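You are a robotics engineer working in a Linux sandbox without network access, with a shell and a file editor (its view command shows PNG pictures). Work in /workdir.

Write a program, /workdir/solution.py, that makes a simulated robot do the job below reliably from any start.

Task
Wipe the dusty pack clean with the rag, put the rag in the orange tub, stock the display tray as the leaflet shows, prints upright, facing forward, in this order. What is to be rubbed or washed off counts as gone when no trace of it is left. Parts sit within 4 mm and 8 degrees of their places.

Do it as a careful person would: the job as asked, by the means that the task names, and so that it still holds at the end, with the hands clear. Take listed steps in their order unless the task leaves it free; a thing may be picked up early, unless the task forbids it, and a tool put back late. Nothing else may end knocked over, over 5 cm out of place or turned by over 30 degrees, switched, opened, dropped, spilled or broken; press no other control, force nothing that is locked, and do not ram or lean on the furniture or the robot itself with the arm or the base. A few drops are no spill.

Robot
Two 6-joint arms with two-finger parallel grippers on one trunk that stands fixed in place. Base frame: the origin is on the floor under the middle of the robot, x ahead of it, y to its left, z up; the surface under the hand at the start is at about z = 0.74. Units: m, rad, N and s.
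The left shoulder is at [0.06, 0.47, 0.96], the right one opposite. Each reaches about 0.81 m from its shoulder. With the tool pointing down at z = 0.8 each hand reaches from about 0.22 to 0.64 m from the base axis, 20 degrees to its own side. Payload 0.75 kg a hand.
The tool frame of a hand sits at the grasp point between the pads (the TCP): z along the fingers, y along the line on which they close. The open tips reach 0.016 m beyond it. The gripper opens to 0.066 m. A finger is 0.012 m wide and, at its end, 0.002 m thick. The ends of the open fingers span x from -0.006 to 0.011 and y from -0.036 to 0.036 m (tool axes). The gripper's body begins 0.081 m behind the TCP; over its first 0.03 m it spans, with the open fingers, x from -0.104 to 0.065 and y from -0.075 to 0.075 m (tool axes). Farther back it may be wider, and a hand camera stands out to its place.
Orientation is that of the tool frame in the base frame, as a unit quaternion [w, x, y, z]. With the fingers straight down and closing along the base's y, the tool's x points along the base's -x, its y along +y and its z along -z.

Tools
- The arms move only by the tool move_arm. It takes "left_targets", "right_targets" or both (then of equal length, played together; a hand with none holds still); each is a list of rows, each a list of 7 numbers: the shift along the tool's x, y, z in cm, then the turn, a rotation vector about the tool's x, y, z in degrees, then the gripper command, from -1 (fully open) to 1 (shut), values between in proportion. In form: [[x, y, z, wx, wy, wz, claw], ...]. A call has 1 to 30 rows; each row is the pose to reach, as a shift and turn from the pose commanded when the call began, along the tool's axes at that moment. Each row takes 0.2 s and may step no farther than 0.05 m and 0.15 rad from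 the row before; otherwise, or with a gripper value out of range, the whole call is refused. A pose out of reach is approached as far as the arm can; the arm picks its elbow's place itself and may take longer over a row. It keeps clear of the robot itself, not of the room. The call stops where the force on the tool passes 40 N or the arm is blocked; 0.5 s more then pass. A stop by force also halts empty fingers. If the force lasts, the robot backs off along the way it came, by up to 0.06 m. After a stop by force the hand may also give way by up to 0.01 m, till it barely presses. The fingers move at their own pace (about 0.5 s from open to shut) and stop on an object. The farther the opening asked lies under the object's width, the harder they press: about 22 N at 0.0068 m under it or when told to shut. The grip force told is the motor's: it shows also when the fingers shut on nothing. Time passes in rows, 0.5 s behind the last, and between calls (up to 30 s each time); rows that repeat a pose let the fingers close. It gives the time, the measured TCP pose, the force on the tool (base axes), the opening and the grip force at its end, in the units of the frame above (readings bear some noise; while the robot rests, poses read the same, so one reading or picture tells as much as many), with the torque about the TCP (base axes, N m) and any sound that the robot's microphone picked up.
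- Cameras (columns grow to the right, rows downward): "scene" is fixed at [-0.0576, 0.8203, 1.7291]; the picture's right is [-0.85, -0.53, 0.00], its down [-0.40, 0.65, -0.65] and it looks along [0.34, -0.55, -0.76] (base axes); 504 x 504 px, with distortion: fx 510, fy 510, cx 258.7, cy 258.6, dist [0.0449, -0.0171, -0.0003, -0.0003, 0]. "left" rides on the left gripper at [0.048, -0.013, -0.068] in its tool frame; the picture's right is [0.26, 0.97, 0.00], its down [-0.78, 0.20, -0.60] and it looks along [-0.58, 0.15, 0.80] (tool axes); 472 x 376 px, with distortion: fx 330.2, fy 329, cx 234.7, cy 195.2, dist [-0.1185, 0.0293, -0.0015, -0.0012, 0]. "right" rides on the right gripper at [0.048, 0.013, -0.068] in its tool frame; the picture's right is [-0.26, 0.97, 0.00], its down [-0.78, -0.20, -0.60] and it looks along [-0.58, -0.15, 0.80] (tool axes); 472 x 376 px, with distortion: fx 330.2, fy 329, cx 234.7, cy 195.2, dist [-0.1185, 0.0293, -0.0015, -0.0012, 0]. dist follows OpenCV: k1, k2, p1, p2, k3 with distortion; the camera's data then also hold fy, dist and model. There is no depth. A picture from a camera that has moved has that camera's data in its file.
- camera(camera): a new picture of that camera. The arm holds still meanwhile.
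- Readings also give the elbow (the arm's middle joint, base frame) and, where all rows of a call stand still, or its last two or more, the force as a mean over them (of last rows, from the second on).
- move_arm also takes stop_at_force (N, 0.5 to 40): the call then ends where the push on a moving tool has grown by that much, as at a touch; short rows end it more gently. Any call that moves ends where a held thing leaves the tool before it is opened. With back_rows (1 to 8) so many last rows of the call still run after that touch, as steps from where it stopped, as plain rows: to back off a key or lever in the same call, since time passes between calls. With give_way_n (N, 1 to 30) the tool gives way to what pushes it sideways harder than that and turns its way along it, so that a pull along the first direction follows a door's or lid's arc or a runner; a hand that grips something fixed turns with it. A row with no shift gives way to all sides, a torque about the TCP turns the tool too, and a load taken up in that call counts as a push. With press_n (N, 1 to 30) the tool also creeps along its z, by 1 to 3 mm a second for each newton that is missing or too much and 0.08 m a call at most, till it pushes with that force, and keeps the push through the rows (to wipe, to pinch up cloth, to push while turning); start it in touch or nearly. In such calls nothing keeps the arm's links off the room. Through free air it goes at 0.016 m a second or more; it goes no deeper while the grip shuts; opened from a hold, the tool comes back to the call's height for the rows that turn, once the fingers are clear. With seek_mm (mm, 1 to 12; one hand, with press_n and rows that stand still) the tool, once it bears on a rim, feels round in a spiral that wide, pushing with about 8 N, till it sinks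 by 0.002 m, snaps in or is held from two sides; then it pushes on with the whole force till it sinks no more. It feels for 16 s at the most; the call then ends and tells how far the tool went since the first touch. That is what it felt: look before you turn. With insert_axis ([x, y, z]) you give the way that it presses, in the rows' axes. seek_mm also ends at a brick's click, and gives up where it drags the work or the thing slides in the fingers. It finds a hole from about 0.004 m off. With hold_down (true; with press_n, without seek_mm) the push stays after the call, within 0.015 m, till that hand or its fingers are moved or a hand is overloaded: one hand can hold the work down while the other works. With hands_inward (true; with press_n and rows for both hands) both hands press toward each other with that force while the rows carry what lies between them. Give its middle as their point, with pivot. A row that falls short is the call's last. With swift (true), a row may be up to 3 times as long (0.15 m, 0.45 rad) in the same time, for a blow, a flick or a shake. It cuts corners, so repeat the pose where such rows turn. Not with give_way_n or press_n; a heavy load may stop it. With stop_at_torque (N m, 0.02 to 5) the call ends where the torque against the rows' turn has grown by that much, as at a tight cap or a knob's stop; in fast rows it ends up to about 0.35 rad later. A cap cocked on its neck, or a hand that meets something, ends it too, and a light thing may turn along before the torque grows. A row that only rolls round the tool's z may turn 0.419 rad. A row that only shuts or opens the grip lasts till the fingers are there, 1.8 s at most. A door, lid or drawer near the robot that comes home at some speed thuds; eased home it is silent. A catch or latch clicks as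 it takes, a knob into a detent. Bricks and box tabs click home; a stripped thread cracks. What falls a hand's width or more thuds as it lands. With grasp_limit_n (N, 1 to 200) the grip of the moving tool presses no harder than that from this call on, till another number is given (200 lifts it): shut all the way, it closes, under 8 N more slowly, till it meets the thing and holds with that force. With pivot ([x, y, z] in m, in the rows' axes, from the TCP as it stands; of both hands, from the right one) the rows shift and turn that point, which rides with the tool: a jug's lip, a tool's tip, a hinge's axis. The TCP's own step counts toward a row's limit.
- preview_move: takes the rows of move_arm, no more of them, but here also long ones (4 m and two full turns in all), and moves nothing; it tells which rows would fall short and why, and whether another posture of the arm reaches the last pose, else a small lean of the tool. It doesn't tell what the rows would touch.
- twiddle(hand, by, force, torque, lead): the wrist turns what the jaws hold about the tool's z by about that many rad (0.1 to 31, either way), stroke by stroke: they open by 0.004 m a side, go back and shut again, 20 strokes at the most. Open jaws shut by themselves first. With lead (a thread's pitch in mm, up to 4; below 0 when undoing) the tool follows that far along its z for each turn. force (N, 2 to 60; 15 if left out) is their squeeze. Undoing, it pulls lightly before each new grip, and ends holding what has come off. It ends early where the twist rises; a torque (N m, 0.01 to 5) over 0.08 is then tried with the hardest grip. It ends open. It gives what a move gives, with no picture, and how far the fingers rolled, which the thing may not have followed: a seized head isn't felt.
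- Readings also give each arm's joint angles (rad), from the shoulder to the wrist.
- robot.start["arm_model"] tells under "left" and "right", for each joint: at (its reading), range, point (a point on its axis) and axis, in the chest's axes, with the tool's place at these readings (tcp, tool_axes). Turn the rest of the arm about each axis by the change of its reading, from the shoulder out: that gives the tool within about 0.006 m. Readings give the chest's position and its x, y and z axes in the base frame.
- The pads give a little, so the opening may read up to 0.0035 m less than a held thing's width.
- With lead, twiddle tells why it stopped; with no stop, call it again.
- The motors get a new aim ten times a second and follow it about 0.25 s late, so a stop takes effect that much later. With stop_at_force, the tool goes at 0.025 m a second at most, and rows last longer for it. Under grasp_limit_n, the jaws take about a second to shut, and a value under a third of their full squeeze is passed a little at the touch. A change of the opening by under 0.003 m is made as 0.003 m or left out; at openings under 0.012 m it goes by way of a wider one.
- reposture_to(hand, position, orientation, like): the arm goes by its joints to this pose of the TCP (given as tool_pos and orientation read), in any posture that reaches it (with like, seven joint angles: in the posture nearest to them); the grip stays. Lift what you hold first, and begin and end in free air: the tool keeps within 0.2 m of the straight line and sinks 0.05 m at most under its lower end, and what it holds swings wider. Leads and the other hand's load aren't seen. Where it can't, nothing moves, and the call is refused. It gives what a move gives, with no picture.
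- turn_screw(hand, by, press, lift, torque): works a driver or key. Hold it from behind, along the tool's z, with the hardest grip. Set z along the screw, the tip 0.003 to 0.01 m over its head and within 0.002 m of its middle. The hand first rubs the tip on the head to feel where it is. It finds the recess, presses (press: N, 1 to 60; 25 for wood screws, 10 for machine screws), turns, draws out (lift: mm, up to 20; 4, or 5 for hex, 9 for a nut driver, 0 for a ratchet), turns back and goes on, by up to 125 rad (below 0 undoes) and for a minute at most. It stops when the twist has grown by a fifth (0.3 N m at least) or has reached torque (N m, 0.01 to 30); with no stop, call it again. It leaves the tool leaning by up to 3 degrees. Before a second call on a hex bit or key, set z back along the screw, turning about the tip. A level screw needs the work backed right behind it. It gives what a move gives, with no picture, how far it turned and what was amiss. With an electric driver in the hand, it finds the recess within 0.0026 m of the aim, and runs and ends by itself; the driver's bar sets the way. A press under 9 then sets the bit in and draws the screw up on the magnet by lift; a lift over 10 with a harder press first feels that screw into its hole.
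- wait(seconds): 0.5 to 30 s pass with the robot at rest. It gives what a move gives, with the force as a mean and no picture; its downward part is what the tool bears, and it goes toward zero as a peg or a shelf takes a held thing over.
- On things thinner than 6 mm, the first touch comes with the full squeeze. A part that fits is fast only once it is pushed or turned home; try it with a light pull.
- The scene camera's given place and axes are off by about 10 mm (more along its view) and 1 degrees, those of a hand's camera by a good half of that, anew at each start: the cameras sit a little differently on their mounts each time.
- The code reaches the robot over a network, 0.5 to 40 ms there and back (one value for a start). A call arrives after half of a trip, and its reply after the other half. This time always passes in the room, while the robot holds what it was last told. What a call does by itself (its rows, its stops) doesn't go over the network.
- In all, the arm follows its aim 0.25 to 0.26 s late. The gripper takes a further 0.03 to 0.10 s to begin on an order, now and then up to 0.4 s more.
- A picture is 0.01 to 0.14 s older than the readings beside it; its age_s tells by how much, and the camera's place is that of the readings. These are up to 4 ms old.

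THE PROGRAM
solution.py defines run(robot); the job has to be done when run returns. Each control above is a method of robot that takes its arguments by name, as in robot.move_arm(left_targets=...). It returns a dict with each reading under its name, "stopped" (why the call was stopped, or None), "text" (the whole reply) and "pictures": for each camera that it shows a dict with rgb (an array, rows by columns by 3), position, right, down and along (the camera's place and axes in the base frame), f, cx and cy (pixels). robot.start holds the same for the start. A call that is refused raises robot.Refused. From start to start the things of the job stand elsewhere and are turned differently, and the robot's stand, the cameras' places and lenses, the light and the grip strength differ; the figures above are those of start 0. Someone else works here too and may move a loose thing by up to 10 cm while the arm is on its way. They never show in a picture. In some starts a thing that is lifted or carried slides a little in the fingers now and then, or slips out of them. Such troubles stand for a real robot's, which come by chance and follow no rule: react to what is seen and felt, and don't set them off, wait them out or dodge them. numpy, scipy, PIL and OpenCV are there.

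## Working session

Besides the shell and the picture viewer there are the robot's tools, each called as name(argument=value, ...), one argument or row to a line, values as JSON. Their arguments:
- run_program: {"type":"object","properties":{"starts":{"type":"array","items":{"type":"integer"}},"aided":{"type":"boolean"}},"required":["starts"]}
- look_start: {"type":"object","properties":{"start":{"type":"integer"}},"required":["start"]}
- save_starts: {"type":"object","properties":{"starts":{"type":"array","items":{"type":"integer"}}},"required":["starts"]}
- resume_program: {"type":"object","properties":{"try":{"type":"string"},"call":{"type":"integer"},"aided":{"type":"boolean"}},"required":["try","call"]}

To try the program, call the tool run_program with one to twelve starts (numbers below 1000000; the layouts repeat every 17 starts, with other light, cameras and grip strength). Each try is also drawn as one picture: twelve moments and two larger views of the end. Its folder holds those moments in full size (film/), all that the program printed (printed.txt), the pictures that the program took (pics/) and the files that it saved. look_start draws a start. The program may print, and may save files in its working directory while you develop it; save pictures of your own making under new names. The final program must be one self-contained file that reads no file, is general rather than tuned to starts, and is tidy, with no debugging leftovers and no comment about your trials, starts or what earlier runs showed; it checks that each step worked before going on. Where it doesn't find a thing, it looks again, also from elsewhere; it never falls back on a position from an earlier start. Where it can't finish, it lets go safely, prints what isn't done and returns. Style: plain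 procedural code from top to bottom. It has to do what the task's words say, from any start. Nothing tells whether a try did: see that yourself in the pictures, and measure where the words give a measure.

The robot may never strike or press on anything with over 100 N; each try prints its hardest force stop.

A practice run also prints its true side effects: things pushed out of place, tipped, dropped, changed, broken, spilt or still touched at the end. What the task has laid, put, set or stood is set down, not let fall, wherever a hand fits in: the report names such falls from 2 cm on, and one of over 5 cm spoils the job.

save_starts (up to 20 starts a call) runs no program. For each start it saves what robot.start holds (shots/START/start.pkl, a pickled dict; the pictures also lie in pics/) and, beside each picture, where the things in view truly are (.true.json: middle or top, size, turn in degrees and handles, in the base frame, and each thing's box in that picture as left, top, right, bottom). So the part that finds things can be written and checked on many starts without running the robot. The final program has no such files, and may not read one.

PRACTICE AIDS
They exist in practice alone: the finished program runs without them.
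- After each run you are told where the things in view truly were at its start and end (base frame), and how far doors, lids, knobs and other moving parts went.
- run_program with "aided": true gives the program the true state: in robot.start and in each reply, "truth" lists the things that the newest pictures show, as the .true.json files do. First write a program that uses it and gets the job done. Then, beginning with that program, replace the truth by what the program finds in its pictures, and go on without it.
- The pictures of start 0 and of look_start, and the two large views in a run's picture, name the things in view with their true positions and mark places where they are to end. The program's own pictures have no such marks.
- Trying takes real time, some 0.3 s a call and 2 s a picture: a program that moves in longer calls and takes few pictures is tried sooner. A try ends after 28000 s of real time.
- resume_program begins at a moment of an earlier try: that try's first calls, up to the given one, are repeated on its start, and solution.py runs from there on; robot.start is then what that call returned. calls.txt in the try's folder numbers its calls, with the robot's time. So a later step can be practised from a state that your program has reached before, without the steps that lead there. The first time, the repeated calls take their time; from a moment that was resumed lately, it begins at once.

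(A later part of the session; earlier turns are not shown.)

```bash
cd /workdir; diff <(cat tmp/final2.py) solution.py | wc
```

```text
    378    2513   17295
```

```bash
cd /workdir && cp -r src tmp/src_047 && cmp solution.py tmp/final3.py && echo same
```

```text
same
```

run_program(
  starts=[8007,8009,8011,8012,8014,8016,8018,8020,8022,8023],
)

```text
start 8007: the program ran to its end; ended at 1129 s after 587 calls; force stops 0; side effects: none; picture: runs/047_start8007/film.png
truly, at the start (base frame, m): rag middle [0.282, 0.112, 0.752], its own corners [[0.368, 0.166, 0.747], [0.309, 0.109, 0.743], [0.225, 0.022, 0.743], [0.238, 0.169, 0.743]], 50% lying open; dusty pack middle [0.465, 0.125, 0.804], turned -88.0 degrees; tub top [0.311, 0.27, 0.744], turned -92.0 degrees; display tray middle [0.436, -0.084, 0.767], turned -83.0 degrees; purple rack middle [0.474, -0.574, 0.767], turned -155.0 degrees; new sweet cracker pack middle [0.497, 0.227, 0.804], turned -88.0 degrees; new sweet cracker pack middle [0.533, 0.228, 0.804], turned -88.0 degrees; new sweet cracker pack middle [0.573, 0.13, 0.804], turned -88.0 degrees; purple price ticket middle [0.318, -0.274, 0.785], turned -104.0 degrees; blue rack middle [0.49, -0.313, 0.767], turned -105.0 degrees; new salted cracker pack middle [0.461, 0.225, 0.804], turned -88.0 degrees; new salted cracker pack middle [0.501, 0.127, 0.804], turned -88.0 degrees; new salted cracker pack middle [0.537, 0.128, 0.804], turned -88.0 degrees; new salted cracker pack middle [0.569, 0.23, 0.804], turned -88.0 degrees; blue price ticket middle [0.299, -0.352, 0.785], turned -104.0 degrees; red sign middle [0.274, -0.459, 0.83], turned -104.0 degrees
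truly, at the end (base frame, m): rag middle [0.322, 0.283, 0.76], its own corners [[0.346, 0.216, 0.747], [0.328, 0.265, 0.752], [0.237, 0.278, 0.747], [0.328, 0.342, 0.746]], 44% lying open; dusty pack middle [0.493, -0.024, 0.807], turned -84.0 degrees; tub top [0.311, 0.27, 0.744], turned -92.0 degrees; display tray middle [0.436, -0.083, 0.767], turned -83.0 degrees; purple rack middle [0.43, -0.031, 0.77], turned -84.0 degrees; new sweet cracker pack middle [0.457, -0.028, 0.807], turned -84.0 degrees; new sweet cracker pack middle [0.421, -0.031, 0.807], turned -84.0 degrees; new sweet cracker pack middle [0.385, -0.036, 0.807], turned -84.0 degrees; purple price ticket middle [0.318, -0.046, 0.805], turned -83.0 degrees; blue rack middle [0.443, -0.134, 0.77], turned -83.0 degrees; new salted cracker pack middle [0.398, -0.139, 0.807], turned -83.0 degrees; new salted cracker pack middle [0.506, -0.125, 0.807], turned -83.0 degrees; new salted cracker pack middle [0.47, -0.13, 0.807], turned -83.0 degrees; new salted cracker pack middle [0.434, -0.134, 0.807], turned -83.0 degrees; blue price ticket middle [0.331, -0.148, 0.805], turned -83.0 degrees; red sign middle [0.547, -0.069, 0.85], turned -83.0 degrees
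The job is done.

start 8009: the program ran to its end; ended at 1069 s after 569 calls; force stops 0; side effects: none; picture: runs/047_start8009/film.png
truly, at the start (base frame, m): rag middle [0.282, 0.162, 0.752], its own corners [[0.368, 0.216, 0.747], [0.309, 0.159, 0.743], [0.225, 0.072, 0.743], [0.238, 0.219, 0.743]], 50% lying open; dusty pack middle [0.456, 0.17, 0.804], turned -91.0 degrees; tub top [0.306, 0.318, 0.744], turned -86.0 degrees; display tray middle [0.444, -0.036, 0.767], turned -98.0 degrees; purple rack middle [0.551, -0.495, 0.767], turned -155.0 degrees; new sweet cracker pack middle [0.494, 0.27, 0.804], turned -91.0 degrees; new sweet cracker pack middle [0.53, 0.27, 0.804], turned -91.0 degrees; new sweet cracker pack middle [0.564, 0.169, 0.804], turned -91.0 degrees; purple price ticket middle [0.259, -0.274, 0.785], turned -86.0 degrees; blue rack middle [0.485, -0.248, 0.767], turned -87.0 degrees; new salted cracker pack middle [0.458, 0.27, 0.804], turned -91.0 degrees; new salted cracker pack middle [0.492, 0.17, 0.804], turned -91.0 degrees; new salted cracker pack middle [0.528, 0.17, 0.804], turned -91.0 degrees; new salted cracker pack middle [0.566, 0.269, 0.804], turned -91.0 degrees; blue price ticket middle [0.265, -0.353, 0.785], turned -86.0 degrees; red sign middle [0.275, -0.463, 0.83], turned -86.0 degrees
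truly, at the end (base frame, m): rag middle [0.32, 0.332, 0.761], its own corners [[0.348, 0.271, 0.747], [0.311, 0.32, 0.75], [0.232, 0.31, 0.747], [0.314, 0.381, 0.747]], 43% lying open; dusty pack middle [0.516, 0.005, 0.807], turned -100.0 degrees; tub top [0.306, 0.318, 0.744], turned -86.0 degrees; display tray middle [0.444, -0.036, 0.767], turned -99.0 degrees; purple rack middle [0.454, 0.016, 0.77], turned -100.0 degrees; new sweet cracker pack middle [0.481, 0.012, 0.807], turned -100.0 degrees; new sweet cracker pack middle [0.445, 0.017, 0.807], turned -100.0 degrees; new sweet cracker pack middle [0.409, 0.022, 0.807], turned -100.0 degrees; purple price ticket middle [0.342, 0.034, 0.805], turned -100.0 degrees; blue rack middle [0.435, -0.088, 0.77], turned -100.0 degrees; new salted cracker pack middle [0.391, -0.079, 0.807], turned -100.0 degrees; new salted cracker pack middle [0.497, -0.098, 0.807], turned -100.0 degrees; new salted cracker pack middle [0.462, -0.092, 0.807], turned -100.0 degrees; new salted cracker pack middle [0.426, -0.085, 0.807], turned -100.0 degrees; blue price ticket middle [0.325, -0.069, 0.805], turned -99.0 degrees; red sign middle [0.554, -0.054, 0.85], turned -99.0 degrees
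The job is done.

start 8011: the program ran to its end; ended at 1167 s after 610 calls; force stops 0; side effects: none; picture: runs/047_start8011/film.png
truly, at the start (base frame, m): rag middle [0.332, 0.112, 0.752], its own corners [[0.418, 0.166, 0.747], [0.359, 0.109, 0.743], [0.275, 0.022, 0.743], [0.288, 0.169, 0.743]], 50% lying open; dusty pack middle [0.505, 0.11, 0.804], turned -96.0 degrees; tub top [0.359, 0.285, 0.744], turned -87.0 degrees; display tray middle [0.467, -0.101, 0.767], turned -90.0 degrees; purple rack middle [0.534, -0.556, 0.767], turned -108.0 degrees; new sweet cracker pack middle [0.551, 0.206, 0.804], turned -96.0 degrees; new sweet cracker pack middle [0.587, 0.202, 0.804], turned -96.0 degrees; new sweet cracker pack middle [0.613, 0.099, 0.804], turned -96.0 degrees; purple price ticket middle [0.349, -0.274, 0.785], turned -106.0 degrees; blue rack middle [0.566, -0.33, 0.767], turned -178.0 degrees; new salted cracker pack middle [0.515, 0.21, 0.804], turned -96.0 degrees; new salted cracker pack middle [0.541, 0.106, 0.804], turned -96.0 degrees; new salted cracker pack middle [0.577, 0.103, 0.804], turned -96.0 degrees; new salted cracker pack middle [0.623, 0.199, 0.804], turned -96.0 degrees; blue price ticket middle [0.327, -0.351, 0.785], turned -106.0 degrees; red sign middle [0.3, -0.457, 0.83], turned -106.0 degrees
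truly, at the end (base frame, m): rag middle [0.371, 0.296, 0.76], its own corners [[0.402, 0.234, 0.747], [0.384, 0.28, 0.752], [0.285, 0.273, 0.747], [0.376, 0.361, 0.746]], 44% lying open; dusty pack middle [0.532, -0.051, 0.807], turned -91.0 degrees; display tray middle [0.467, -0.101, 0.767], turned -91.0 degrees; purple rack middle [0.469, -0.048, 0.77], turned -91.0 degrees; new sweet cracker pack middle [0.496, -0.049, 0.807], turned -91.0 degrees; new sweet cracker pack middle [0.46, -0.049, 0.807], turned -91.0 degrees; new sweet cracker pack middle [0.424, -0.047, 0.807], turned -91.0 degrees; purple price ticket middle [0.356, -0.047, 0.805], turned -91.0 degrees; blue rack middle [0.467, -0.153, 0.77], turned -91.0 degrees; new salted cracker pack middle [0.422, -0.151, 0.807], turned -91.0 degrees; new salted cracker pack middle [0.53, -0.154, 0.807], turned -91.0 degrees; new salted cracker pack middle [0.494, -0.153, 0.807], turned -91.0 degrees; new salted cracker pack middle [0.458, -0.153, 0.807], turned -91.0 degrees; blue price ticket middle [0.354, -0.151, 0.805], turned -91.0 degrees; red sign middle [0.579, -0.103, 0.85], turned -91.0 degrees; ticket block middle [0.324, -0.372, 0.757], turned -105.0 degrees
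The job is done.

start 8012: the program ran to its end; ended at 995 s after 491 calls; force stops 0; side effects: none; picture: runs/047_start8012/film.png
truly, at the start (base frame, m): rag middle [0.382, 0.212, 0.752], its own corners [[0.468, 0.266, 0.747], [0.409, 0.209, 0.743], [0.325, 0.122, 0.743], [0.338, 0.269, 0.743]], 50% lying open; dusty pack middle [0.551, 0.223, 0.804], turned -90.0 degrees; tub top [0.402, 0.399, 0.744], turned -99.0 degrees; display tray middle [0.517, 0.011, 0.767], turned -82.0 degrees; purple rack middle [0.593, -0.416, 0.767], turned 168.0 degrees; new sweet cracker pack middle [0.588, 0.322, 0.804], turned -90.0 degrees; new sweet cracker pack middle [0.624, 0.322, 0.804], turned -90.0 degrees; new sweet cracker pack middle [0.659, 0.222, 0.804], turned -90.0 degrees; purple price ticket middle [0.354, -0.227, 0.785], turned -78.0 degrees; blue rack middle [0.604, -0.222, 0.767], turned -98.0 degrees; new salted cracker pack middle [0.552, 0.323, 0.804], turned -90.0 degrees; new salted cracker pack middle [0.587, 0.222, 0.804], turned -90.0 degrees; new salted cracker pack middle [0.623, 0.222, 0.804], turned -90.0 degrees; new salted cracker pack middle [0.66, 0.322, 0.804], turned -90.0 degrees; blue price ticket middle [0.371, -0.305, 0.785], turned -78.0 degrees; red sign middle [0.397, -0.412, 0.83], turned -78.0 degrees
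truly, at the end (base frame, m): rag middle [0.401, 0.416, 0.76], its own corners [[0.449, 0.348, 0.747], [0.409, 0.399, 0.747], [0.33, 0.417, 0.747], [0.406, 0.474, 0.746]], 42% lying open; dusty pack middle [0.568, 0.029, 0.807], turned -110.0 degrees; tub top [0.402, 0.399, 0.744], turned -99.0 degrees; display tray middle [0.488, 0.004, 0.767], turned -111.0 degrees; purple rack middle [0.509, 0.052, 0.77], turned -110.0 degrees; new sweet cracker pack middle [0.534, 0.042, 0.807], turned -110.0 degrees; new sweet cracker pack middle [0.5, 0.054, 0.807], turned -110.0 degrees; new sweet cracker pack middle [0.467, 0.068, 0.807], turned -110.0 degrees; purple price ticket middle [0.354, -0.227, 0.785], turned -78.0 degrees; blue rack middle [0.47, -0.044, 0.77], turned -111.0 degrees; new salted cracker pack middle [0.549, 0.298, 0.804], turned -68.0 degrees; new salted cracker pack middle [0.528, -0.068, 0.807], turned -111.0 degrees; new salted cracker pack middle [0.495, -0.054, 0.807], turned -111.0 degrees; new salted cracker pack middle [0.649, 0.338, 0.804], turned -68.0 degrees; blue price ticket middle [0.371, -0.305, 0.785], turned -78.0 degrees; red sign middle [0.397, -0.412, 0.83], turned -78.0 degrees
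stock_pack: Moved: carton
stock_pack: Moved: carton
stock_pack: Moved: carton
stock_pack: Moved: carton
Not done: stock blue pack 3, put the carton back, stock blue pack 4, plug in the sign, put the tray back, plug in the purple ticket, plug in the blue ticket

start 8014: the program ran to its end; ended at 1221 s after 620 calls; force stops 0; side effects: none; picture: runs/047_start8014/film.png
truly, at the start (base frame, m): rag middle [0.382, 0.112, 0.752], its own corners [[0.468, 0.166, 0.747], [0.409, 0.109, 0.743], [0.325, 0.022, 0.743], [0.338, 0.169, 0.743]], 50% lying open; dusty pack middle [0.562, 0.153, 0.804], turned -96.0 degrees; tub top [0.409, 0.274, 0.744], turned -90.0 degrees; display tray middle [0.47, -0.111, 0.767], turned -90.0 degrees; purple rack middle [0.628, -0.508, 0.767], turned -103.0 degrees; new sweet cracker pack middle [0.608, 0.249, 0.804], turned -96.0 degrees; new sweet cracker pack middle [0.644, 0.245, 0.804], turned -96.0 degrees; new sweet cracker pack middle [0.669, 0.142, 0.804], turned -96.0 degrees; purple price ticket middle [0.397, -0.287, 0.785], turned -90.0 degrees; blue rack middle [0.553, -0.356, 0.767], turned -100.0 degrees; new salted cracker pack middle [0.572, 0.252, 0.804], turned -96.0 degrees; new salted cracker pack middle [0.598, 0.149, 0.804], turned -96.0 degrees; new salted cracker pack middle [0.634, 0.146, 0.804], turned -96.0 degrees; new salted cracker pack middle [0.68, 0.242, 0.804], turned -96.0 degrees; blue price ticket middle [0.397, -0.367, 0.785], turned -90.0 degrees; red sign middle [0.399, -0.477, 0.83], turned -90.0 degrees
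truly, at the end (base frame, m): rag middle [0.421, 0.282, 0.76], its own corners [[0.44, 0.219, 0.747], [0.428, 0.265, 0.752], [0.335, 0.263, 0.747], [0.426, 0.348, 0.746]], 43% lying open; dusty pack middle [0.536, -0.062, 0.807], turned -91.0 degrees; tub top [0.409, 0.274, 0.744], turned -90.0 degrees; display tray middle [0.47, -0.113, 0.767], turned -91.0 degrees; purple rack middle [0.473, -0.06, 0.77], turned -91.0 degrees; new sweet cracker pack middle [0.5, -0.06, 0.807], turned -91.0 degrees; new sweet cracker pack middle [0.464, -0.061, 0.807], turned -91.0 degrees; new sweet cracker pack middle [0.428, -0.059, 0.807], turned -91.0 degrees; purple price ticket middle [0.358, -0.059, 0.805], turned -91.0 degrees; blue rack middle [0.47, -0.164, 0.77], turned -91.0 degrees; new salted cracker pack middle [0.425, -0.164, 0.807], turned -91.0 degrees; new salted cracker pack middle [0.533, -0.166, 0.807], turned -91.0 degrees; new salted cracker pack middle [0.497, -0.166, 0.807], turned -91.0 degrees; new salted cracker pack middle [0.461, -0.165, 0.807], turned -91.0 degrees; blue price ticket middle [0.358, -0.163, 0.805], turned -91.0 degrees; red sign middle [0.582, -0.114, 0.85], turned -91.0 degrees
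The job is done.

start 8016: the program ran to its end; ended at 1282 s after 640 calls; force stops 0; side effects: none; picture: runs/047_start8016/film.png
truly, at the start (base frame, m): rag middle [0.282, 0.062, 0.752], its own corners [[0.368, 0.116, 0.747], [0.309, 0.059, 0.743], [0.225, -0.028, 0.743], [0.238, 0.119, 0.743]], 50% lying open; dusty pack middle [0.469, 0.073, 0.804], turned -90.0 degrees; tub top [0.295, 0.272, 0.744], turned -95.0 degrees; display tray middle [0.359, -0.154, 0.767], turned -179.0 degrees; purple rack middle [0.476, -0.597, 0.767], turned 52.0 degrees; new sweet cracker pack middle [0.505, 0.173, 0.804], turned -90.0 degrees; new sweet cracker pack middle [0.541, 0.173, 0.804], turned -90.0 degrees; new sweet cracker pack middle [0.577, 0.073, 0.804], turned -90.0 degrees; purple price ticket middle [0.251, -0.342, 0.785], turned -84.0 degrees; blue rack middle [0.467, -0.422, 0.767], turned 84.0 degrees; new salted cracker pack middle [0.469, 0.173, 0.804], turned -90.0 degrees; new salted cracker pack middle [0.505, 0.073, 0.804], turned -90.0 degrees; new salted cracker pack middle [0.541, 0.073, 0.804], turned -90.0 degrees; new salted cracker pack middle [0.577, 0.173, 0.804], turned -90.0 degrees; blue price ticket middle [0.259, -0.421, 0.785], turned -84.0 degrees; red sign middle [0.272, -0.53, 0.83], turned -84.0 degrees
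truly, at the end (base frame, m): rag middle [0.292, 0.286, 0.76], its own corners [[0.319, 0.222, 0.747], [0.302, 0.273, 0.749], [0.23, 0.279, 0.747], [0.297, 0.346, 0.747]], 41% lying open; dusty pack middle [0.411, -0.217, 0.807], turned -179.0 degrees; tub top [0.295, 0.272, 0.744], turned -95.0 degrees; display tray middle [0.358, -0.154, 0.767], turned -179.0 degrees; purple rack middle [0.411, -0.155, 0.77], turned -179.0 degrees; new sweet cracker pack middle [0.411, -0.181, 0.807], turned -179.0 degrees; new sweet cracker pack middle [0.411, -0.145, 0.807], turned -179.0 degrees; new sweet cracker pack middle [0.412, -0.109, 0.807], turned -179.0 degrees; purple price ticket middle [0.408, -0.04, 0.805], turned -179.0 degrees; blue rack middle [0.306, -0.156, 0.77], turned -178.0 degrees; new salted cracker pack middle [0.306, -0.111, 0.807], turned -178.0 degrees; new salted cracker pack middle [0.308, -0.219, 0.807], turned -178.0 degrees; new salted cracker pack middle [0.308, -0.183, 0.807], turned -178.0 degrees; new salted cracker pack middle [0.306, -0.147, 0.807], turned -178.0 degrees; blue price ticket middle [0.304, -0.043, 0.805], turned -179.0 degrees; red sign middle [0.361, -0.265, 0.85], turned -179.0 degrees
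set_rack: Lost: blue rack
The job is done.

start 8018: the program ran to its end; ended at 1324 s after 679 calls; force stops 0; side effects: none; picture: runs/047_start8018/film.png
truly, at the start (base frame, m): rag middle [0.382, 0.212, 0.752], its own corners [[0.468, 0.266, 0.747], [0.409, 0.209, 0.743], [0.325, 0.122, 0.743], [0.338, 0.269, 0.743]], 50% lying open; dusty pack middle [0.565, 0.222, 0.804], turned -85.0 degrees; tub top [0.414, 0.431, 0.744], turned -93.0 degrees; display tray middle [0.56, -0.012, 0.767], turned -90.0 degrees; purple rack middle [0.637, -0.413, 0.767], turned -27.0 degrees; new sweet cracker pack middle [0.593, 0.325, 0.804], turned -85.0 degrees; new sweet cracker pack middle [0.629, 0.327, 0.804], turned -85.0 degrees; new sweet cracker pack middle [0.673, 0.231, 0.804], turned -85.0 degrees; purple price ticket middle [0.38, -0.226, 0.785], turned -80.0 degrees; blue rack middle [0.659, -0.233, 0.767], turned -102.0 degrees; new salted cracker pack middle [0.557, 0.322, 0.804], turned -85.0 degrees; new salted cracker pack middle [0.601, 0.225, 0.804], turned -85.0 degrees; new salted cracker pack middle [0.637, 0.228, 0.804], turned -85.0 degrees; new salted cracker pack middle [0.665, 0.33, 0.804], turned -85.0 degrees; blue price ticket middle [0.394, -0.304, 0.785], turned -80.0 degrees; red sign middle [0.415, -0.412, 0.83], turned -80.0 degrees
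truly, at the end (base frame, m): rag middle [0.407, 0.442, 0.761], its own corners [[0.453, 0.385, 0.747], [0.421, 0.428, 0.752], [0.34, 0.421, 0.747], [0.404, 0.506, 0.746]], 43% lying open; dusty pack middle [0.627, 0.032, 0.807], turned -93.0 degrees; tub top [0.414, 0.431, 0.744], turned -93.0 degrees; display tray middle [0.561, -0.016, 0.767], turned -93.0 degrees; purple rack middle [0.564, 0.036, 0.77], turned -93.0 degrees; new sweet cracker pack middle [0.591, 0.035, 0.807], turned -93.0 degrees; new sweet cracker pack middle [0.555, 0.036, 0.807], turned -93.0 degrees; new sweet cracker pack middle [0.519, 0.038, 0.807], turned -93.0 degrees; purple price ticket middle [0.453, 0.043, 0.805], turned -94.0 degrees; blue rack middle [0.559, -0.069, 0.77], turned -94.0 degrees; new salted cracker pack middle [0.514, -0.064, 0.807], turned -94.0 degrees; new salted cracker pack middle [0.622, -0.072, 0.807], turned -94.0 degrees; new salted cracker pack middle [0.586, -0.07, 0.807], turned -94.0 degrees; new salted cracker pack middle [0.55, -0.068, 0.807], turned -94.0 degrees; blue price ticket middle [0.447, -0.061, 0.805], turned -94.0 degrees; red sign middle [0.67, -0.022, 0.85], turned -93.0 degrees
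The job is done.

start 8020: the program ran to its end; ended at 1159 s after 607 calls; force stops 0; side effects: none; picture: runs/047_start8020/film.png
truly, at the start (base frame, m): rag middle [0.332, 0.112, 0.752], its own corners [[0.418, 0.166, 0.747], [0.359, 0.109, 0.743], [0.275, 0.022, 0.743], [0.288, 0.169, 0.743]], 50% lying open; dusty pack middle [0.514, 0.148, 0.804], turned -93.0 degrees; tub top [0.35, 0.269, 0.744], turned -89.0 degrees; display tray middle [0.439, -0.092, 0.767], turned -90.0 degrees; purple rack middle [0.606, -0.473, 0.767], turned 118.0 degrees; new sweet cracker pack middle [0.555, 0.246, 0.804], turned -93.0 degrees; new sweet cracker pack middle [0.591, 0.244, 0.804], turned -93.0 degrees; new sweet cracker pack middle [0.621, 0.142, 0.804], turned -93.0 degrees; purple price ticket middle [0.337, -0.298, 0.785], turned -76.0 degrees; blue rack middle [0.55, -0.295, 0.767], turned -95.0 degrees; new salted cracker pack middle [0.519, 0.248, 0.804], turned -93.0 degrees; new salted cracker pack middle [0.549, 0.146, 0.804], turned -93.0 degrees; new salted cracker pack middle [0.585, 0.144, 0.804], turned -93.0 degrees; new salted cracker pack middle [0.627, 0.242, 0.804], turned -93.0 degrees; blue price ticket middle [0.357, -0.376, 0.785], turned -76.0 degrees; red sign middle [0.387, -0.482, 0.83], turned -76.0 degrees
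truly, at the end (base frame, m): rag middle [0.362, 0.282, 0.761], its own corners [[0.384, 0.216, 0.747], [0.368, 0.265, 0.752], [0.276, 0.283, 0.754], [0.363, 0.343, 0.747]], 41% lying open; dusty pack middle [0.503, -0.038, 0.807], turned -90.0 degrees; display tray middle [0.439, -0.092, 0.767], turned -90.0 degrees; purple rack middle [0.44, -0.038, 0.77], turned -90.0 degrees; new sweet cracker pack middle [0.467, -0.039, 0.807], turned -90.0 degrees; new sweet cracker pack middle [0.431, -0.038, 0.807], turned -90.0 degrees; new sweet cracker pack middle [0.395, -0.038, 0.807], turned -90.0 degrees; purple price ticket middle [0.328, -0.038, 0.805], turned -90.0 degrees; blue rack middle [0.44, -0.143, 0.77], turned -90.0 degrees; new salted cracker pack middle [0.395, -0.143, 0.807], turned -90.0 degrees; new salted cracker pack middle [0.503, -0.142, 0.807], turned -90.0 degrees; new salted cracker pack middle [0.467, -0.143, 0.807], turned -90.0 degrees; new salted cracker pack middle [0.431, -0.143, 0.807], turned -90.0 degrees; blue price ticket middle [0.327, -0.142, 0.805], turned -91.0 degrees; red sign middle [0.551, -0.092, 0.85], turned -90.0 degrees; ticket block middle [0.362, -0.396, 0.757], turned -75.0 degrees
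The job is done.

start 8022: the program ran to its end; ended at 1271 s after 649 calls; force stops 0; side effects: none; picture: runs/047_start8022/film.png
truly, at the start (base frame, m): rag middle [0.382, 0.062, 0.752], its own corners [[0.468, 0.116, 0.747], [0.409, 0.059, 0.743], [0.325, -0.028, 0.743], [0.338, 0.119, 0.743]], 50% lying open; dusty pack middle [0.559, 0.105, 0.804], turned -91.0 degrees; display tray middle [0.56, -0.18, 0.767], turned -91.0 degrees; purple rack middle [0.68, -0.495, 0.767], turned 95.0 degrees; new sweet cracker pack middle [0.596, 0.204, 0.804], turned -91.0 degrees; new sweet cracker pack middle [0.632, 0.204, 0.804], turned -91.0 degrees; new sweet cracker pack middle [0.667, 0.104, 0.804], turned -91.0 degrees; purple price ticket middle [0.357, -0.372, 0.785], turned -70.0 degrees; blue rack middle [0.572, -0.37, 0.767], turned -90.0 degrees; new salted cracker pack middle [0.56, 0.205, 0.804], turned -91.0 degrees; new salted cracker pack middle [0.595, 0.104, 0.804], turned -91.0 degrees; new salted cracker pack middle [0.631, 0.104, 0.804], turned -91.0 degrees; new salted cracker pack middle [0.668, 0.204, 0.804], turned -91.0 degrees; blue price ticket middle [0.384, -0.447, 0.785], turned -70.0 degrees; red sign middle [0.423, -0.55, 0.83], turned -70.0 degrees; teal tray middle [0.502, 0.73, 0.757], turned -90.0 degrees
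truly, at the end (base frame, m): rag middle [0.418, 0.28, 0.76], its own corners [[0.445, 0.22, 0.747], [0.431, 0.265, 0.752], [0.333, 0.262, 0.747], [0.416, 0.342, 0.746]], 43% lying open; dusty pack middle [0.62, -0.132, 0.807], turned -108.0 degrees; tub top [0.407, 0.267, 0.744], turned -86.0 degrees; display tray middle [0.542, -0.161, 0.767], turned -108.0 degrees; purple rack middle [0.561, -0.112, 0.77], turned -108.0 degrees; new sweet cracker pack middle [0.586, -0.121, 0.807], turned -108.0 degrees; new sweet cracker pack middle [0.552, -0.11, 0.807], turned -108.0 degrees; new sweet cracker pack middle [0.518, -0.098, 0.807], turned -108.0 degrees; purple price ticket middle [0.453, -0.076, 0.805], turned -108.0 degrees; blue rack middle [0.526, -0.21, 0.77], turned -108.0 degrees; new salted cracker pack middle [0.483, -0.196, 0.807], turned -108.0 degrees; new salted cracker pack middle [0.586, -0.228, 0.807], turned -108.0 degrees; new salted cracker pack middle [0.552, -0.218, 0.807], turned -108.0 degrees; new salted cracker pack middle [0.518, -0.206, 0.807], turned -108.0 degrees; blue price ticket middle [0.42, -0.175, 0.805], turned -108.0 degrees; red sign middle [0.649, -0.196, 0.85], turned -109.0 degrees
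The job is done.

start 8023: the program ran to its end; ended at 1282 s after 668 calls; force stops 0; side effects: none; picture: runs/047_start8023/film.png
truly, at the start (base frame, m): rag middle [0.382, 0.212, 0.752], its own corners [[0.468, 0.266, 0.747], [0.409, 0.209, 0.743], [0.325, 0.122, 0.743], [0.338, 0.269, 0.743]], 50% lying open; dusty pack middle [0.571, 0.188, 0.804], turned -86.0 degrees; tub top [0.398, 0.392, 0.744], turned -86.0 degrees; display tray middle [0.522, 0.0, 0.767], turned -90.0 degrees; purple rack middle [0.698, -0.391, 0.767], turned 166.0 degrees; new sweet cracker pack middle [0.6, 0.29, 0.804], turned -86.0 degrees; new sweet cracker pack middle [0.636, 0.292, 0.804], turned -86.0 degrees; new sweet cracker pack middle [0.679, 0.195, 0.804], turned -86.0 degrees; purple price ticket middle [0.394, -0.197, 0.785], turned -100.0 degrees; blue rack middle [0.597, -0.204, 0.767], turned -76.0 degrees; new salted cracker pack middle [0.564, 0.287, 0.804], turned -86.0 degrees; new salted cracker pack middle [0.607, 0.19, 0.804], turned -86.0 degrees; new salted cracker pack middle [0.643, 0.193, 0.804], turned -86.0 degrees; new salted cracker pack middle [0.672, 0.295, 0.804], turned -86.0 degrees; blue price ticket middle [0.38, -0.276, 0.785], turned -100.0 degrees; red sign middle [0.362, -0.384, 0.83], turned -100.0 degrees
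truly, at the end (base frame, m): rag middle [0.409, 0.405, 0.76], its own corners [[0.432, 0.347, 0.747], [0.418, 0.388, 0.752], [0.324, 0.382, 0.747], [0.403, 0.467, 0.747]], 42% lying open; dusty pack middle [0.587, 0.047, 0.807], turned -92.0 degrees; tub top [0.398, 0.392, 0.744], turned -86.0 degrees; display tray middle [0.522, -0.003, 0.767], turned -92.0 degrees; purple rack middle [0.524, 0.05, 0.77], turned -92.0 degrees; new sweet cracker pack middle [0.551, 0.049, 0.807], turned -92.0 degrees; new sweet cracker pack middle [0.515, 0.051, 0.807], turned -92.0 degrees; new sweet cracker pack middle [0.479, 0.052, 0.807], turned -92.0 degrees; purple price ticket middle [0.412, 0.054, 0.805], turned -92.0 degrees; blue rack middle [0.521, -0.055, 0.77], turned -92.0 degrees; new salted cracker pack middle [0.476, -0.052, 0.807], turned -92.0 degrees; new salted cracker pack middle [0.584, -0.055, 0.807], turned -92.0 degrees; new salted cracker pack middle [0.548, -0.055, 0.807], turned -92.0 degrees; new salted cracker pack middle [0.512, -0.054, 0.807], turned -92.0 degrees; blue price ticket middle [0.408, -0.05, 0.805], turned -93.0 degrees; red sign middle [0.631, -0.007, 0.85], turned -92.0 degrees
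stock_pack: Moved: carton
The job is done.
```

```bash
cd /workdir && cmp solution.py tmp/final3.py && echo same; ls runs/047_start8012 | head; ls runs/047_start8012/pics | wc -l; tail -70 runs/047_start8012/calls.txt; cat tmp/pics.py
```

```text
same
calls.txt
film
film.png
pics
printed.txt
solution.py
264
422 808.0 s move_arm
423 808.7 s move_arm
424 810.0 s move_arm
425 813.8 s move_arm
426 819.9 s move_arm
427 821.4 s move_arm
428 824.9 s move_arm
429 830.9 s move_arm
430 830.9 s camera
431 837.8 s move_arm
432 839.8 s move_arm
433 840.5 s move_arm
434 843.5 s move_arm
435 844.7 s move_arm
436 846.4 s move_arm
437 852.4 s move_arm
438 854.7 s move_arm
439 858.5 s move_arm
440 858.5 s camera
441 858.9 s camera
442 861.3 s move_arm
443 862.3 s move_arm
444 863.0 s move_arm
445 863.8 s move_arm
446 863.8 s camera
447 866.1 s move_arm
448 866.1 s camera
449 867.7 s move_arm
450 869.4 s move_arm
451 869.4 s camera
452 873.3 s move_arm
453 877.7 s move_arm
454 883.1 s move_arm
455 889.1 s move_arm
456 890.8 s move_arm
457 890.9 s camera
458 896.5 s move_arm
459 902.4 s move_arm
460 904.0 s move_arm
461 906.3 s move_arm
462 906.3 s camera
463 909.3 s move_arm
464 914.7 s move_arm
465 919.7 s move_arm
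466 919.7 s camera
467 923.5 s move_arm
468 923.5 s camera
469 929.1 s move_arm
470 934.0 s move_arm
471 936.4 s move_arm
472 936.4 s camera
473 939.3 s move_arm
474 944.7 s move_arm
475 949.7 s move_arm
476 949.7 s camera
477 953.3 s move_arm
478 953.3 s camera
479 958.9 s move_arm
480 963.9 s move_arm
481 966.2 s move_arm
482 966.2 s camera
483 969.1 s move_arm
484 974.7 s move_arm
485 979.8 s move_arm
486 979.9 s camera
487 983.5 s move_arm
488 983.5 s camera
489 985.3 s move_arm
490 990.5 s move_arm
491 995.4 s move_arm
import cv2,numpy as np,glob,sys
run,a,b=sys.argv[1],int(sys.argv[2]),int(sys.argv[3]);cols=int(sys.argv[4]) if len(sys.argv)>4 else 4;sc=float(sys.argv[5]) if len(sys.argv)>5 else .8
fs=[f for f in sorted(glob.glob(f'/workdir/runs/{run}*/pics/*.png')) if a<=int(f.split('/')[-1].split('_')[0])<=b];ims=[]
for f in fs:
    im=cv2.imread(f)
    if 'scene' not in f: im=im[::-1,::-1].copy()
    im=cv2.resize(im,(int(472*sc),int(376*sc)),interpolation=cv2.INTER_AREA);cv2.putText(im,f.split('/')[-1],(3,14),0,.5,(0,255,255),1);ims.append(im)
while len(ims)%cols: ims.append(ims[0]*0)
cv2.imwrite('/workdir/tmp/b.png',np.vstack([np.hstack(ims[i:i+cols]) for i in range(0,len(ims),cols)]))
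```

```bash
cd /workdir && cat src/s8_stock.py
```

```text
# ---------------------------------------------------------------- racks

DRIFT = 0.0005  # how far a rack shifts away from the right hand as it is set down


def lane(colour):
    return where("tray") @ shift(LANES[colour], 0, TRAY_FLOOR)


def sits(name, seat, distance, degrees):
    d = nudge_of(inv(seat) @ where(name))
    return bool((abs(d) < spread_of(distance, degrees)).all())


def watch_tray(name):
    """Fit the thing in the right hand and the tray under it; gives whether the thing was seen."""
    unsettle(name, "right", 0.0004, 0.8)
    view = snap("left")
    confirm(view, "tray")
    return len(outline(view, name)[0]) >= 30 and refit(view, name, pinch_point(name, "right"))


def rests(name, parent, seat, spread, cameras):
    """Whether the pictures bear out that a thing just let go rests in its seat."""
    enter(name, parent, inv(where(parent)) @ seat, spread)
    fits = []
    for camera in cameras:
        view = snap(camera)
        confirm(view, "tray")
        fits.append(agreement(view, [name]))
    note("rests", name, str(fits), show(inv(seat) @ where(name)))
    return sum(count * (share - 0.5) for count, share in fits) > 0


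def rack_way(M):
    return [M, shift(z=0.075) @ M]


def pick_rack(name, onward):
    G = choose("right", name, rack_grasps(), rack_way(where(name)) + rack_way(onward), 0.064)
    travel("right", shift(z=0.04) @ where(name) @ shift(z=0.035) @ G, 0.064)
    confirm(snap("right"), name)
    if not 0.044 < close_on("right", name, G, 20, shift(z=0.022) @ G, "right") < 0.057:
        raise Trouble(f"the {name} is not in the fingers")
    seize(name, "right", G, 2.5)
    glide("right", rack_way(where("right"))[1:])
    refit(snap("right"), name, pinch_point(name, "right"))


def release_rack(name, parent):
    """Let a rack go; fingers that wedge in its slots as they open are first drawn up a little, slack."""
    width = S.opening["right"]
    set_grip("right", 0.064)
    if S.opening["right"] < 0.062:
        note("wedged", width)
        set_grip("right", (width + S.opening["right"]) / 2)
        standing = where(name)
        glide("right", [shift(z=0.012) @ where("right")], 0.02)
        enter(name, "right", inv(where("right")) @ standing, spread_of(0.001, 1))
    let_go(name, "right", parent, 0.064, 0.08)


def serves(name, *places):
    """Whether one grasp on a rack serves at all these places."""
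    return any(True for _ in ranked("right", rack_grasps(), sum(map(rack_way, places), []), 0.064, [name]))


def drag_rack(name):
    """Drag a rack toward the robot until it is well within the reach of a grasp that carries it."""
    here, around = where(name), obstacles("right", [name], False)[0]
    for dx, dy in sorted(grid(np.arange(-0.16, 0.001, 0.02), steps_to(0.09, 0.03)), key=norm):
        M = shift(dx, dy) @ here
        if all(gap_round(name, step, around) > 0.008 for step in way_to(name, M)[:1:-1]) and serves(name, M, shift(0.02) @ M):
            return slide(name, M)
    raise Trouble(f"there is no room to drag the {name}")


def turn_rack(name, goal):
    """Set a rack down on a free spot nearby, turned so that it can be carried to the goal from there."""
    here, around = where(name), obstacles("right", [name], False)[0]
    spots = [(abs(turned) / 900 + np.hypot(x - here[0, 3], y - here[1, 3]), on_table(x, y, yaw_of(here) + turned * DEG))
             for x, y, turned in np.mgrid[0.36:0.6:0.04, -0.64:-0.2:0.04, -150:181:30].reshape(3, -1).T]
    for _, M in sorted(spots, key=lambda spot: spot[0]):
        if gap_round(name, M, around) > 0.02 and serves(name, M, goal) and serves(name, here, M):
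            pick_rack(name, M)
            travel("right", tool_for(name, "right", rack_way(M)[1]))
            bring(name, "right", M @ shift(z=0.005), (0, 0, 0), 0.03, 0.0015)
            glide("right", [tool_for(name, "right", M @ shift(z=-0.002))], 0.03)
            release_rack(name, None)
            put(name, *M[:2, 3], yaw_of(M), flat(0.004, 3))
            note("rack turned", show(inv(here) @ M))
            return check(name)
    raise Trouble(f"there is no spot to turn the {name}")


def set_rack(colour):
    name = colour + " rack"
    if S.things[name].parent != "right":
        check(name)
        if sits(name, lane(colour), 0.003, 3):
            return hand_to(name, "tray", np.zeros(6))
        if not serves(name, where(name)):
            drag_rack(name)
        if not serves(name, where(name), lane(colour)):
            turn_rack(name, lane(colour))
        pick_rack(name, lane(colour))
    travel("right", tool_for(name, "right", rack_way(lane(colour))[1]))
    unsettle(name, "right", 0.001, 2)
    confirm(inspect(name, "right", face("left", lane(colour), (0, 0, 0.07))), "tray")
    for height in (0.06, 0.022, 0.004):
        watch_tray(name)
        bring(name, "right", lane(colour) @ shift(DRIFT, 0, height), (0, 0, 0))
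    glide("right", [tool_for(name, "right", lane(colour) @ shift(DRIFT, 0, -0.003))], 0.03)
    watch_tray(name)
    note("rack down", show(inv(lane(colour)) @ where(name)))
    if not sits(name, lane(colour), 0.004, 4):
        glide("right", rack_way(where("right"))[1:])
        raise Trouble(f"the {name} does not go down")
    release_rack(name, "tray")
    if not (rests(name, "tray", lane(colour), flat(0.0012, 0.7), SIDE) and sits(name, lane(colour), 0.003, 3)):
        raise Lost(name)
    park("left")


# ---------------------------------------------------------------- packs

def sort_packs():
    """The packs for each rack, by the colour of the stripes on their seals.

    They are taken front first, but the one nearest to the left hand stays to the last."""
    purple = dict.fromkeys(PACKS, 0.0)
    for turned in (0, 25):
        view = look("left", "carton", turned)
        confirm(view, "carton")
        for name in PACKS:
            stripes = np.array([part.mean(0) for part in S.things[name].form.sought])
            uv = pixels(view, apply(where(name, view.camera), stripes))[None]
            purple[name] += (2 * sample(view.colours["purple"], uv) - sample(view.colours["print"], uv)).mean()
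    note("purple", str({k[-1]: round(float(v), 2) for k, v in purple.items()}))
    by_colour = sorted(PACKS, key=purple.get)
    S.packs = {}
    for colour, names in (("purple", by_colour[4:]), ("blue", by_colour[:4])):
        S.packs[colour] = sorted(names, key=lambda name: (name == PACKS[0], PACKS.index(name) % 4))
        S.paint.update(dict.fromkeys(names, pack_paint(INK[colour])))


def draw_carton_near(name):
    """Bring the packs within the left hand's reach, once it needs to be and the fins to pull by are free."""
    tools = {other: inv(where("carton")) @ upright(other) @ CLEAR_OF_FINS @ grasp((-0.016, 0, 0.032), -55, 12)
             for other in members("carton")}
    if len(tools) > 1 and PACKS[1] not in tools and stretch("left", where("carton"), [tools[name]]) > REACH:
        bring_within_reach("carton", list(tools.values()))


def pick_pack(name):
    """Draw a pack out of its slot in the carton with the left hand."""
    way, around = pack_way(where(name)), obstacles("left", [name], False)
    grasps = [(cost, G) for cost, G in pack_grasps("left") if burden("left", [way[0] @ G]) < np.inf]
    grasps = [(cost + 400 * max(0.006 - room("left", [way[0] @ G], PACK_GAP, around), 0), G) for cost, G in grasps]
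    G = choose("left", name, grasps, way + [MEETING], PACK_GAP, PACKS)
    travel("left", where(name) @ shift(z=0.05) @ G, PACK_GAP)
    if not watch_carton(name, "right"):
        raise Moved("carton")
    close_on("left", name, G, PACK_FORCE, shift(z=0.036) @ G, "right")
    note("pack gripped", name, show(G))
    if not holds_well(name, "left", G):
        raise Lost(name)
    way = pack_way(where(name))
    seize(name, "left", G, (3, 2, 3))
    glide("left", [tool_for(name, "left", M) for M in way[1:]], 0.05)


def insert_pack(name, rack, k):
    def seat(M=np.eye(4)):
        """The slot, drawn half way toward the middle of the tray's lane, and off the rear fin so as not to shove it."""
        return where(rack) @ shift(y=-0.0008) @ slot(k, (LANES[rack.split()[0]] - where(rack, "tray")[0, 3]) / 2) @ M

    foot = (0, 0, -0.06)
    travel("right", tool_for(name, "right", seat(CLEAR_OF_PACKS)))
    unsettle(name, "right", 0.001, 3)
    confirm(inspect(name, "right", face("left", where(name), foot)), "tray")
    confirm(snap("right"), "tray")
    glide("right", [tool_for(name, "right", seat(CLEAR_OF_FINS))])
    for _ in range(3):
        bring(name, "right", seat(shift(z=0.04)), foot)
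        watch_tray(name)
        if abs(apply(inv(seat()) @ where(name), foot)[0]) < 0.0013 and sits(name, seat(shift(z=0.04)), 0.005, (5, 2.5, 5)):
            break
    glide("right", [tool_for(name, "right", seat())], 0.03)
    if sits(name, seat(), (0.004, 0.007, 0.015), (10, 5, 8)):
        settle("right", tool_for(name, "right", seat()), apply(where(name, "right"), foot), 0.004, 2)
    watch_tray(name)
    note("pack down", show(inv(seat()) @ where(name)))
    if not sits(name, seat(), (0.004, 0.007, 0.01), (10, 5, 8)):
        glide("right", [seat(CLEAR_OF_FINS) @ inv(seat()) @ where("right")])
        raise Trouble(f"{name} does not go down")
    let_go(name, "right", rack, PACK_GAP, 0.06)
    if not rests(name, rack, seat(rx(-1.5 * DEG)), spread_of((0.0015, 0.0007, 0.0007), (1, 0.5, 0.7)), ["left"]):
        raise Lost(name)
    park("left")


def stock_pack(colour, turn_no):
    """Stock a rack with its next pack, from the rear slot to the front one."""
    name, rack, k = S.packs[colour][turn_no], colour + " rack", 3 - turn_no
    if S.things[name].parent is None and sits(name, where(rack) @ slot(k), (0.0035, 0.005, 0.0035), 6):
        return hand_to(name, rack, np.zeros(6))
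    if S.things[name].parent is None and (abs(where(name, "carton")[:2, 3]) < (0.1, 0.085)).all():
        hand_to(name, "carton", np.zeros(6))
    if S.things[name].parent == "carton":
        park("right")
        draw_carton_near(name)
        if name not in S.tumbled and any(sits(name, seat, 0.007, 9) for seat in seats_for(name)[:8]):
            pick_pack(name)
    fetch(name, pack_grasps("right"), pack_way(where(rack) @ slot(k)))
    insert_pack(name, rack, k)


# ---------------------------------------------------------------- sign and tickets

def socket(name):
    return where("tray") @ shift(*np.array(SOCKETS[name]) / 1000, 0.0345)


def card_way(M):
    return [M, M @ shift(z=0.04)]


def pick_card(name):
    check("block")
    G = choose("right", name, card_grasps(name), card_way(where(name)) + card_way(socket(name)), 0.025)
    travel("right", card_way(where(name))[1] @ G, 0.025)
    close_on("right", name, G, 200, shift(z=0.022) @ G, None if name == "sign" else "right")
    if not holds_well(name, "right", G):
        raise Lost(name)
    seize(name, "right", G, (1, 1.5, 1))
    glide("right", [tool_for(name, "right", card_way(where(name))[1])], 0.04)


def plug_card(name):
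    """Hold a card's stem just over its socket and try it gently, allowing for each miss, until it goes in."""
    if S.things[name].parent is None and sits(name, socket(name), 0.003, 6):
        return hand_to(name, "tray", np.zeros(6))
    if S.things[name].parent is None and sits(name, where("block") @ holder(name), 0.003, 6):
        enter_in_block(name)
    if S.things[name].parent == "block":
        pick_card(name)
    fetch(name, card_grasps(name), card_way(socket(name)))
    if name != "sign":
        S.things[name].form = label_shape()
    travel("right", tool_for(name, "right", card_way(socket(name))[1]))
    views = face("left", socket(name), (0, 0, 0.06 if name == "sign" else 0.03))
    confirm(inspect(name, "right", views), "tray")
    confirm(snap("right"), "tray")
    bring(name, "right", socket(name) @ shift(z=0.027), (0, 0, 0), 0.03)
    confirm(inspect(name, "right", views), "tray")
    lead = np.zeros(2)
    for misses in range(5):
        bring(name, "right", socket(name) @ shift(z=0.0225), (0, 0, 0), 0.03, 0.0006, 5)
        note("at mouth", show(inv(socket(name)) @ where(name)))
        glide("right", [tool_for(name, "right", socket(name) @ shift(*lead, 0.013))], 0.02)
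        miss = (inv(socket(name)) @ where(name))[:3, 3]
        note("tried", show(inv(socket(name)) @ where(name)))
        if miss[2] < 0.0172:
            glide("right", [tool_for(name, "right", socket(name) @ shift(z=-0.003))], 0.02)
            break
        lead = np.clip(lead - 0.6 * miss[:2], -0.003, 0.003)
        glide("right", [tool_for(name, "right", socket(name) @ shift(z=0.026))], 0.03)
        if not watch_tray(name) or misses:
            confirm(inspect(name, "right", views), "tray")
    watch_tray(name)
    note("card down", show(inv(socket(name)) @ where(name)), str(S.reply["right_force"]))
    if not sits(name, socket(name), (0.004, 0.004, 0.004), 6):
        glide("right", [tool_for(name, "right", card_way(socket(name))[1])], 0.04)
        unsettle(name, "right", 0.001, 2)
        raise Trouble(f"the {name} does not go in")
    let_go(name, "right", "tray", 0.025, 0.04)
    if not rests(name, "tray", socket(name), spread_of(0.0007, (2.5, 1.5, 2)), ["left"]):
        raise Lost(name)
    park("left")


def draw_tray_near():
    """Bring the far end of the tray within the right hand's reach."""
    for hand in SIDE:
        park(hand)
    bring_within_reach("tray", [
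        shift(LANES["purple"]) @ slot(3) @ CLEAR_OF_FINS @ grasp((0.016, 0, 0.032), 45, 8),
        shift(0, 0.1123, 0.075) @ grasp((0.03, 0, 0.132), 60)])
```

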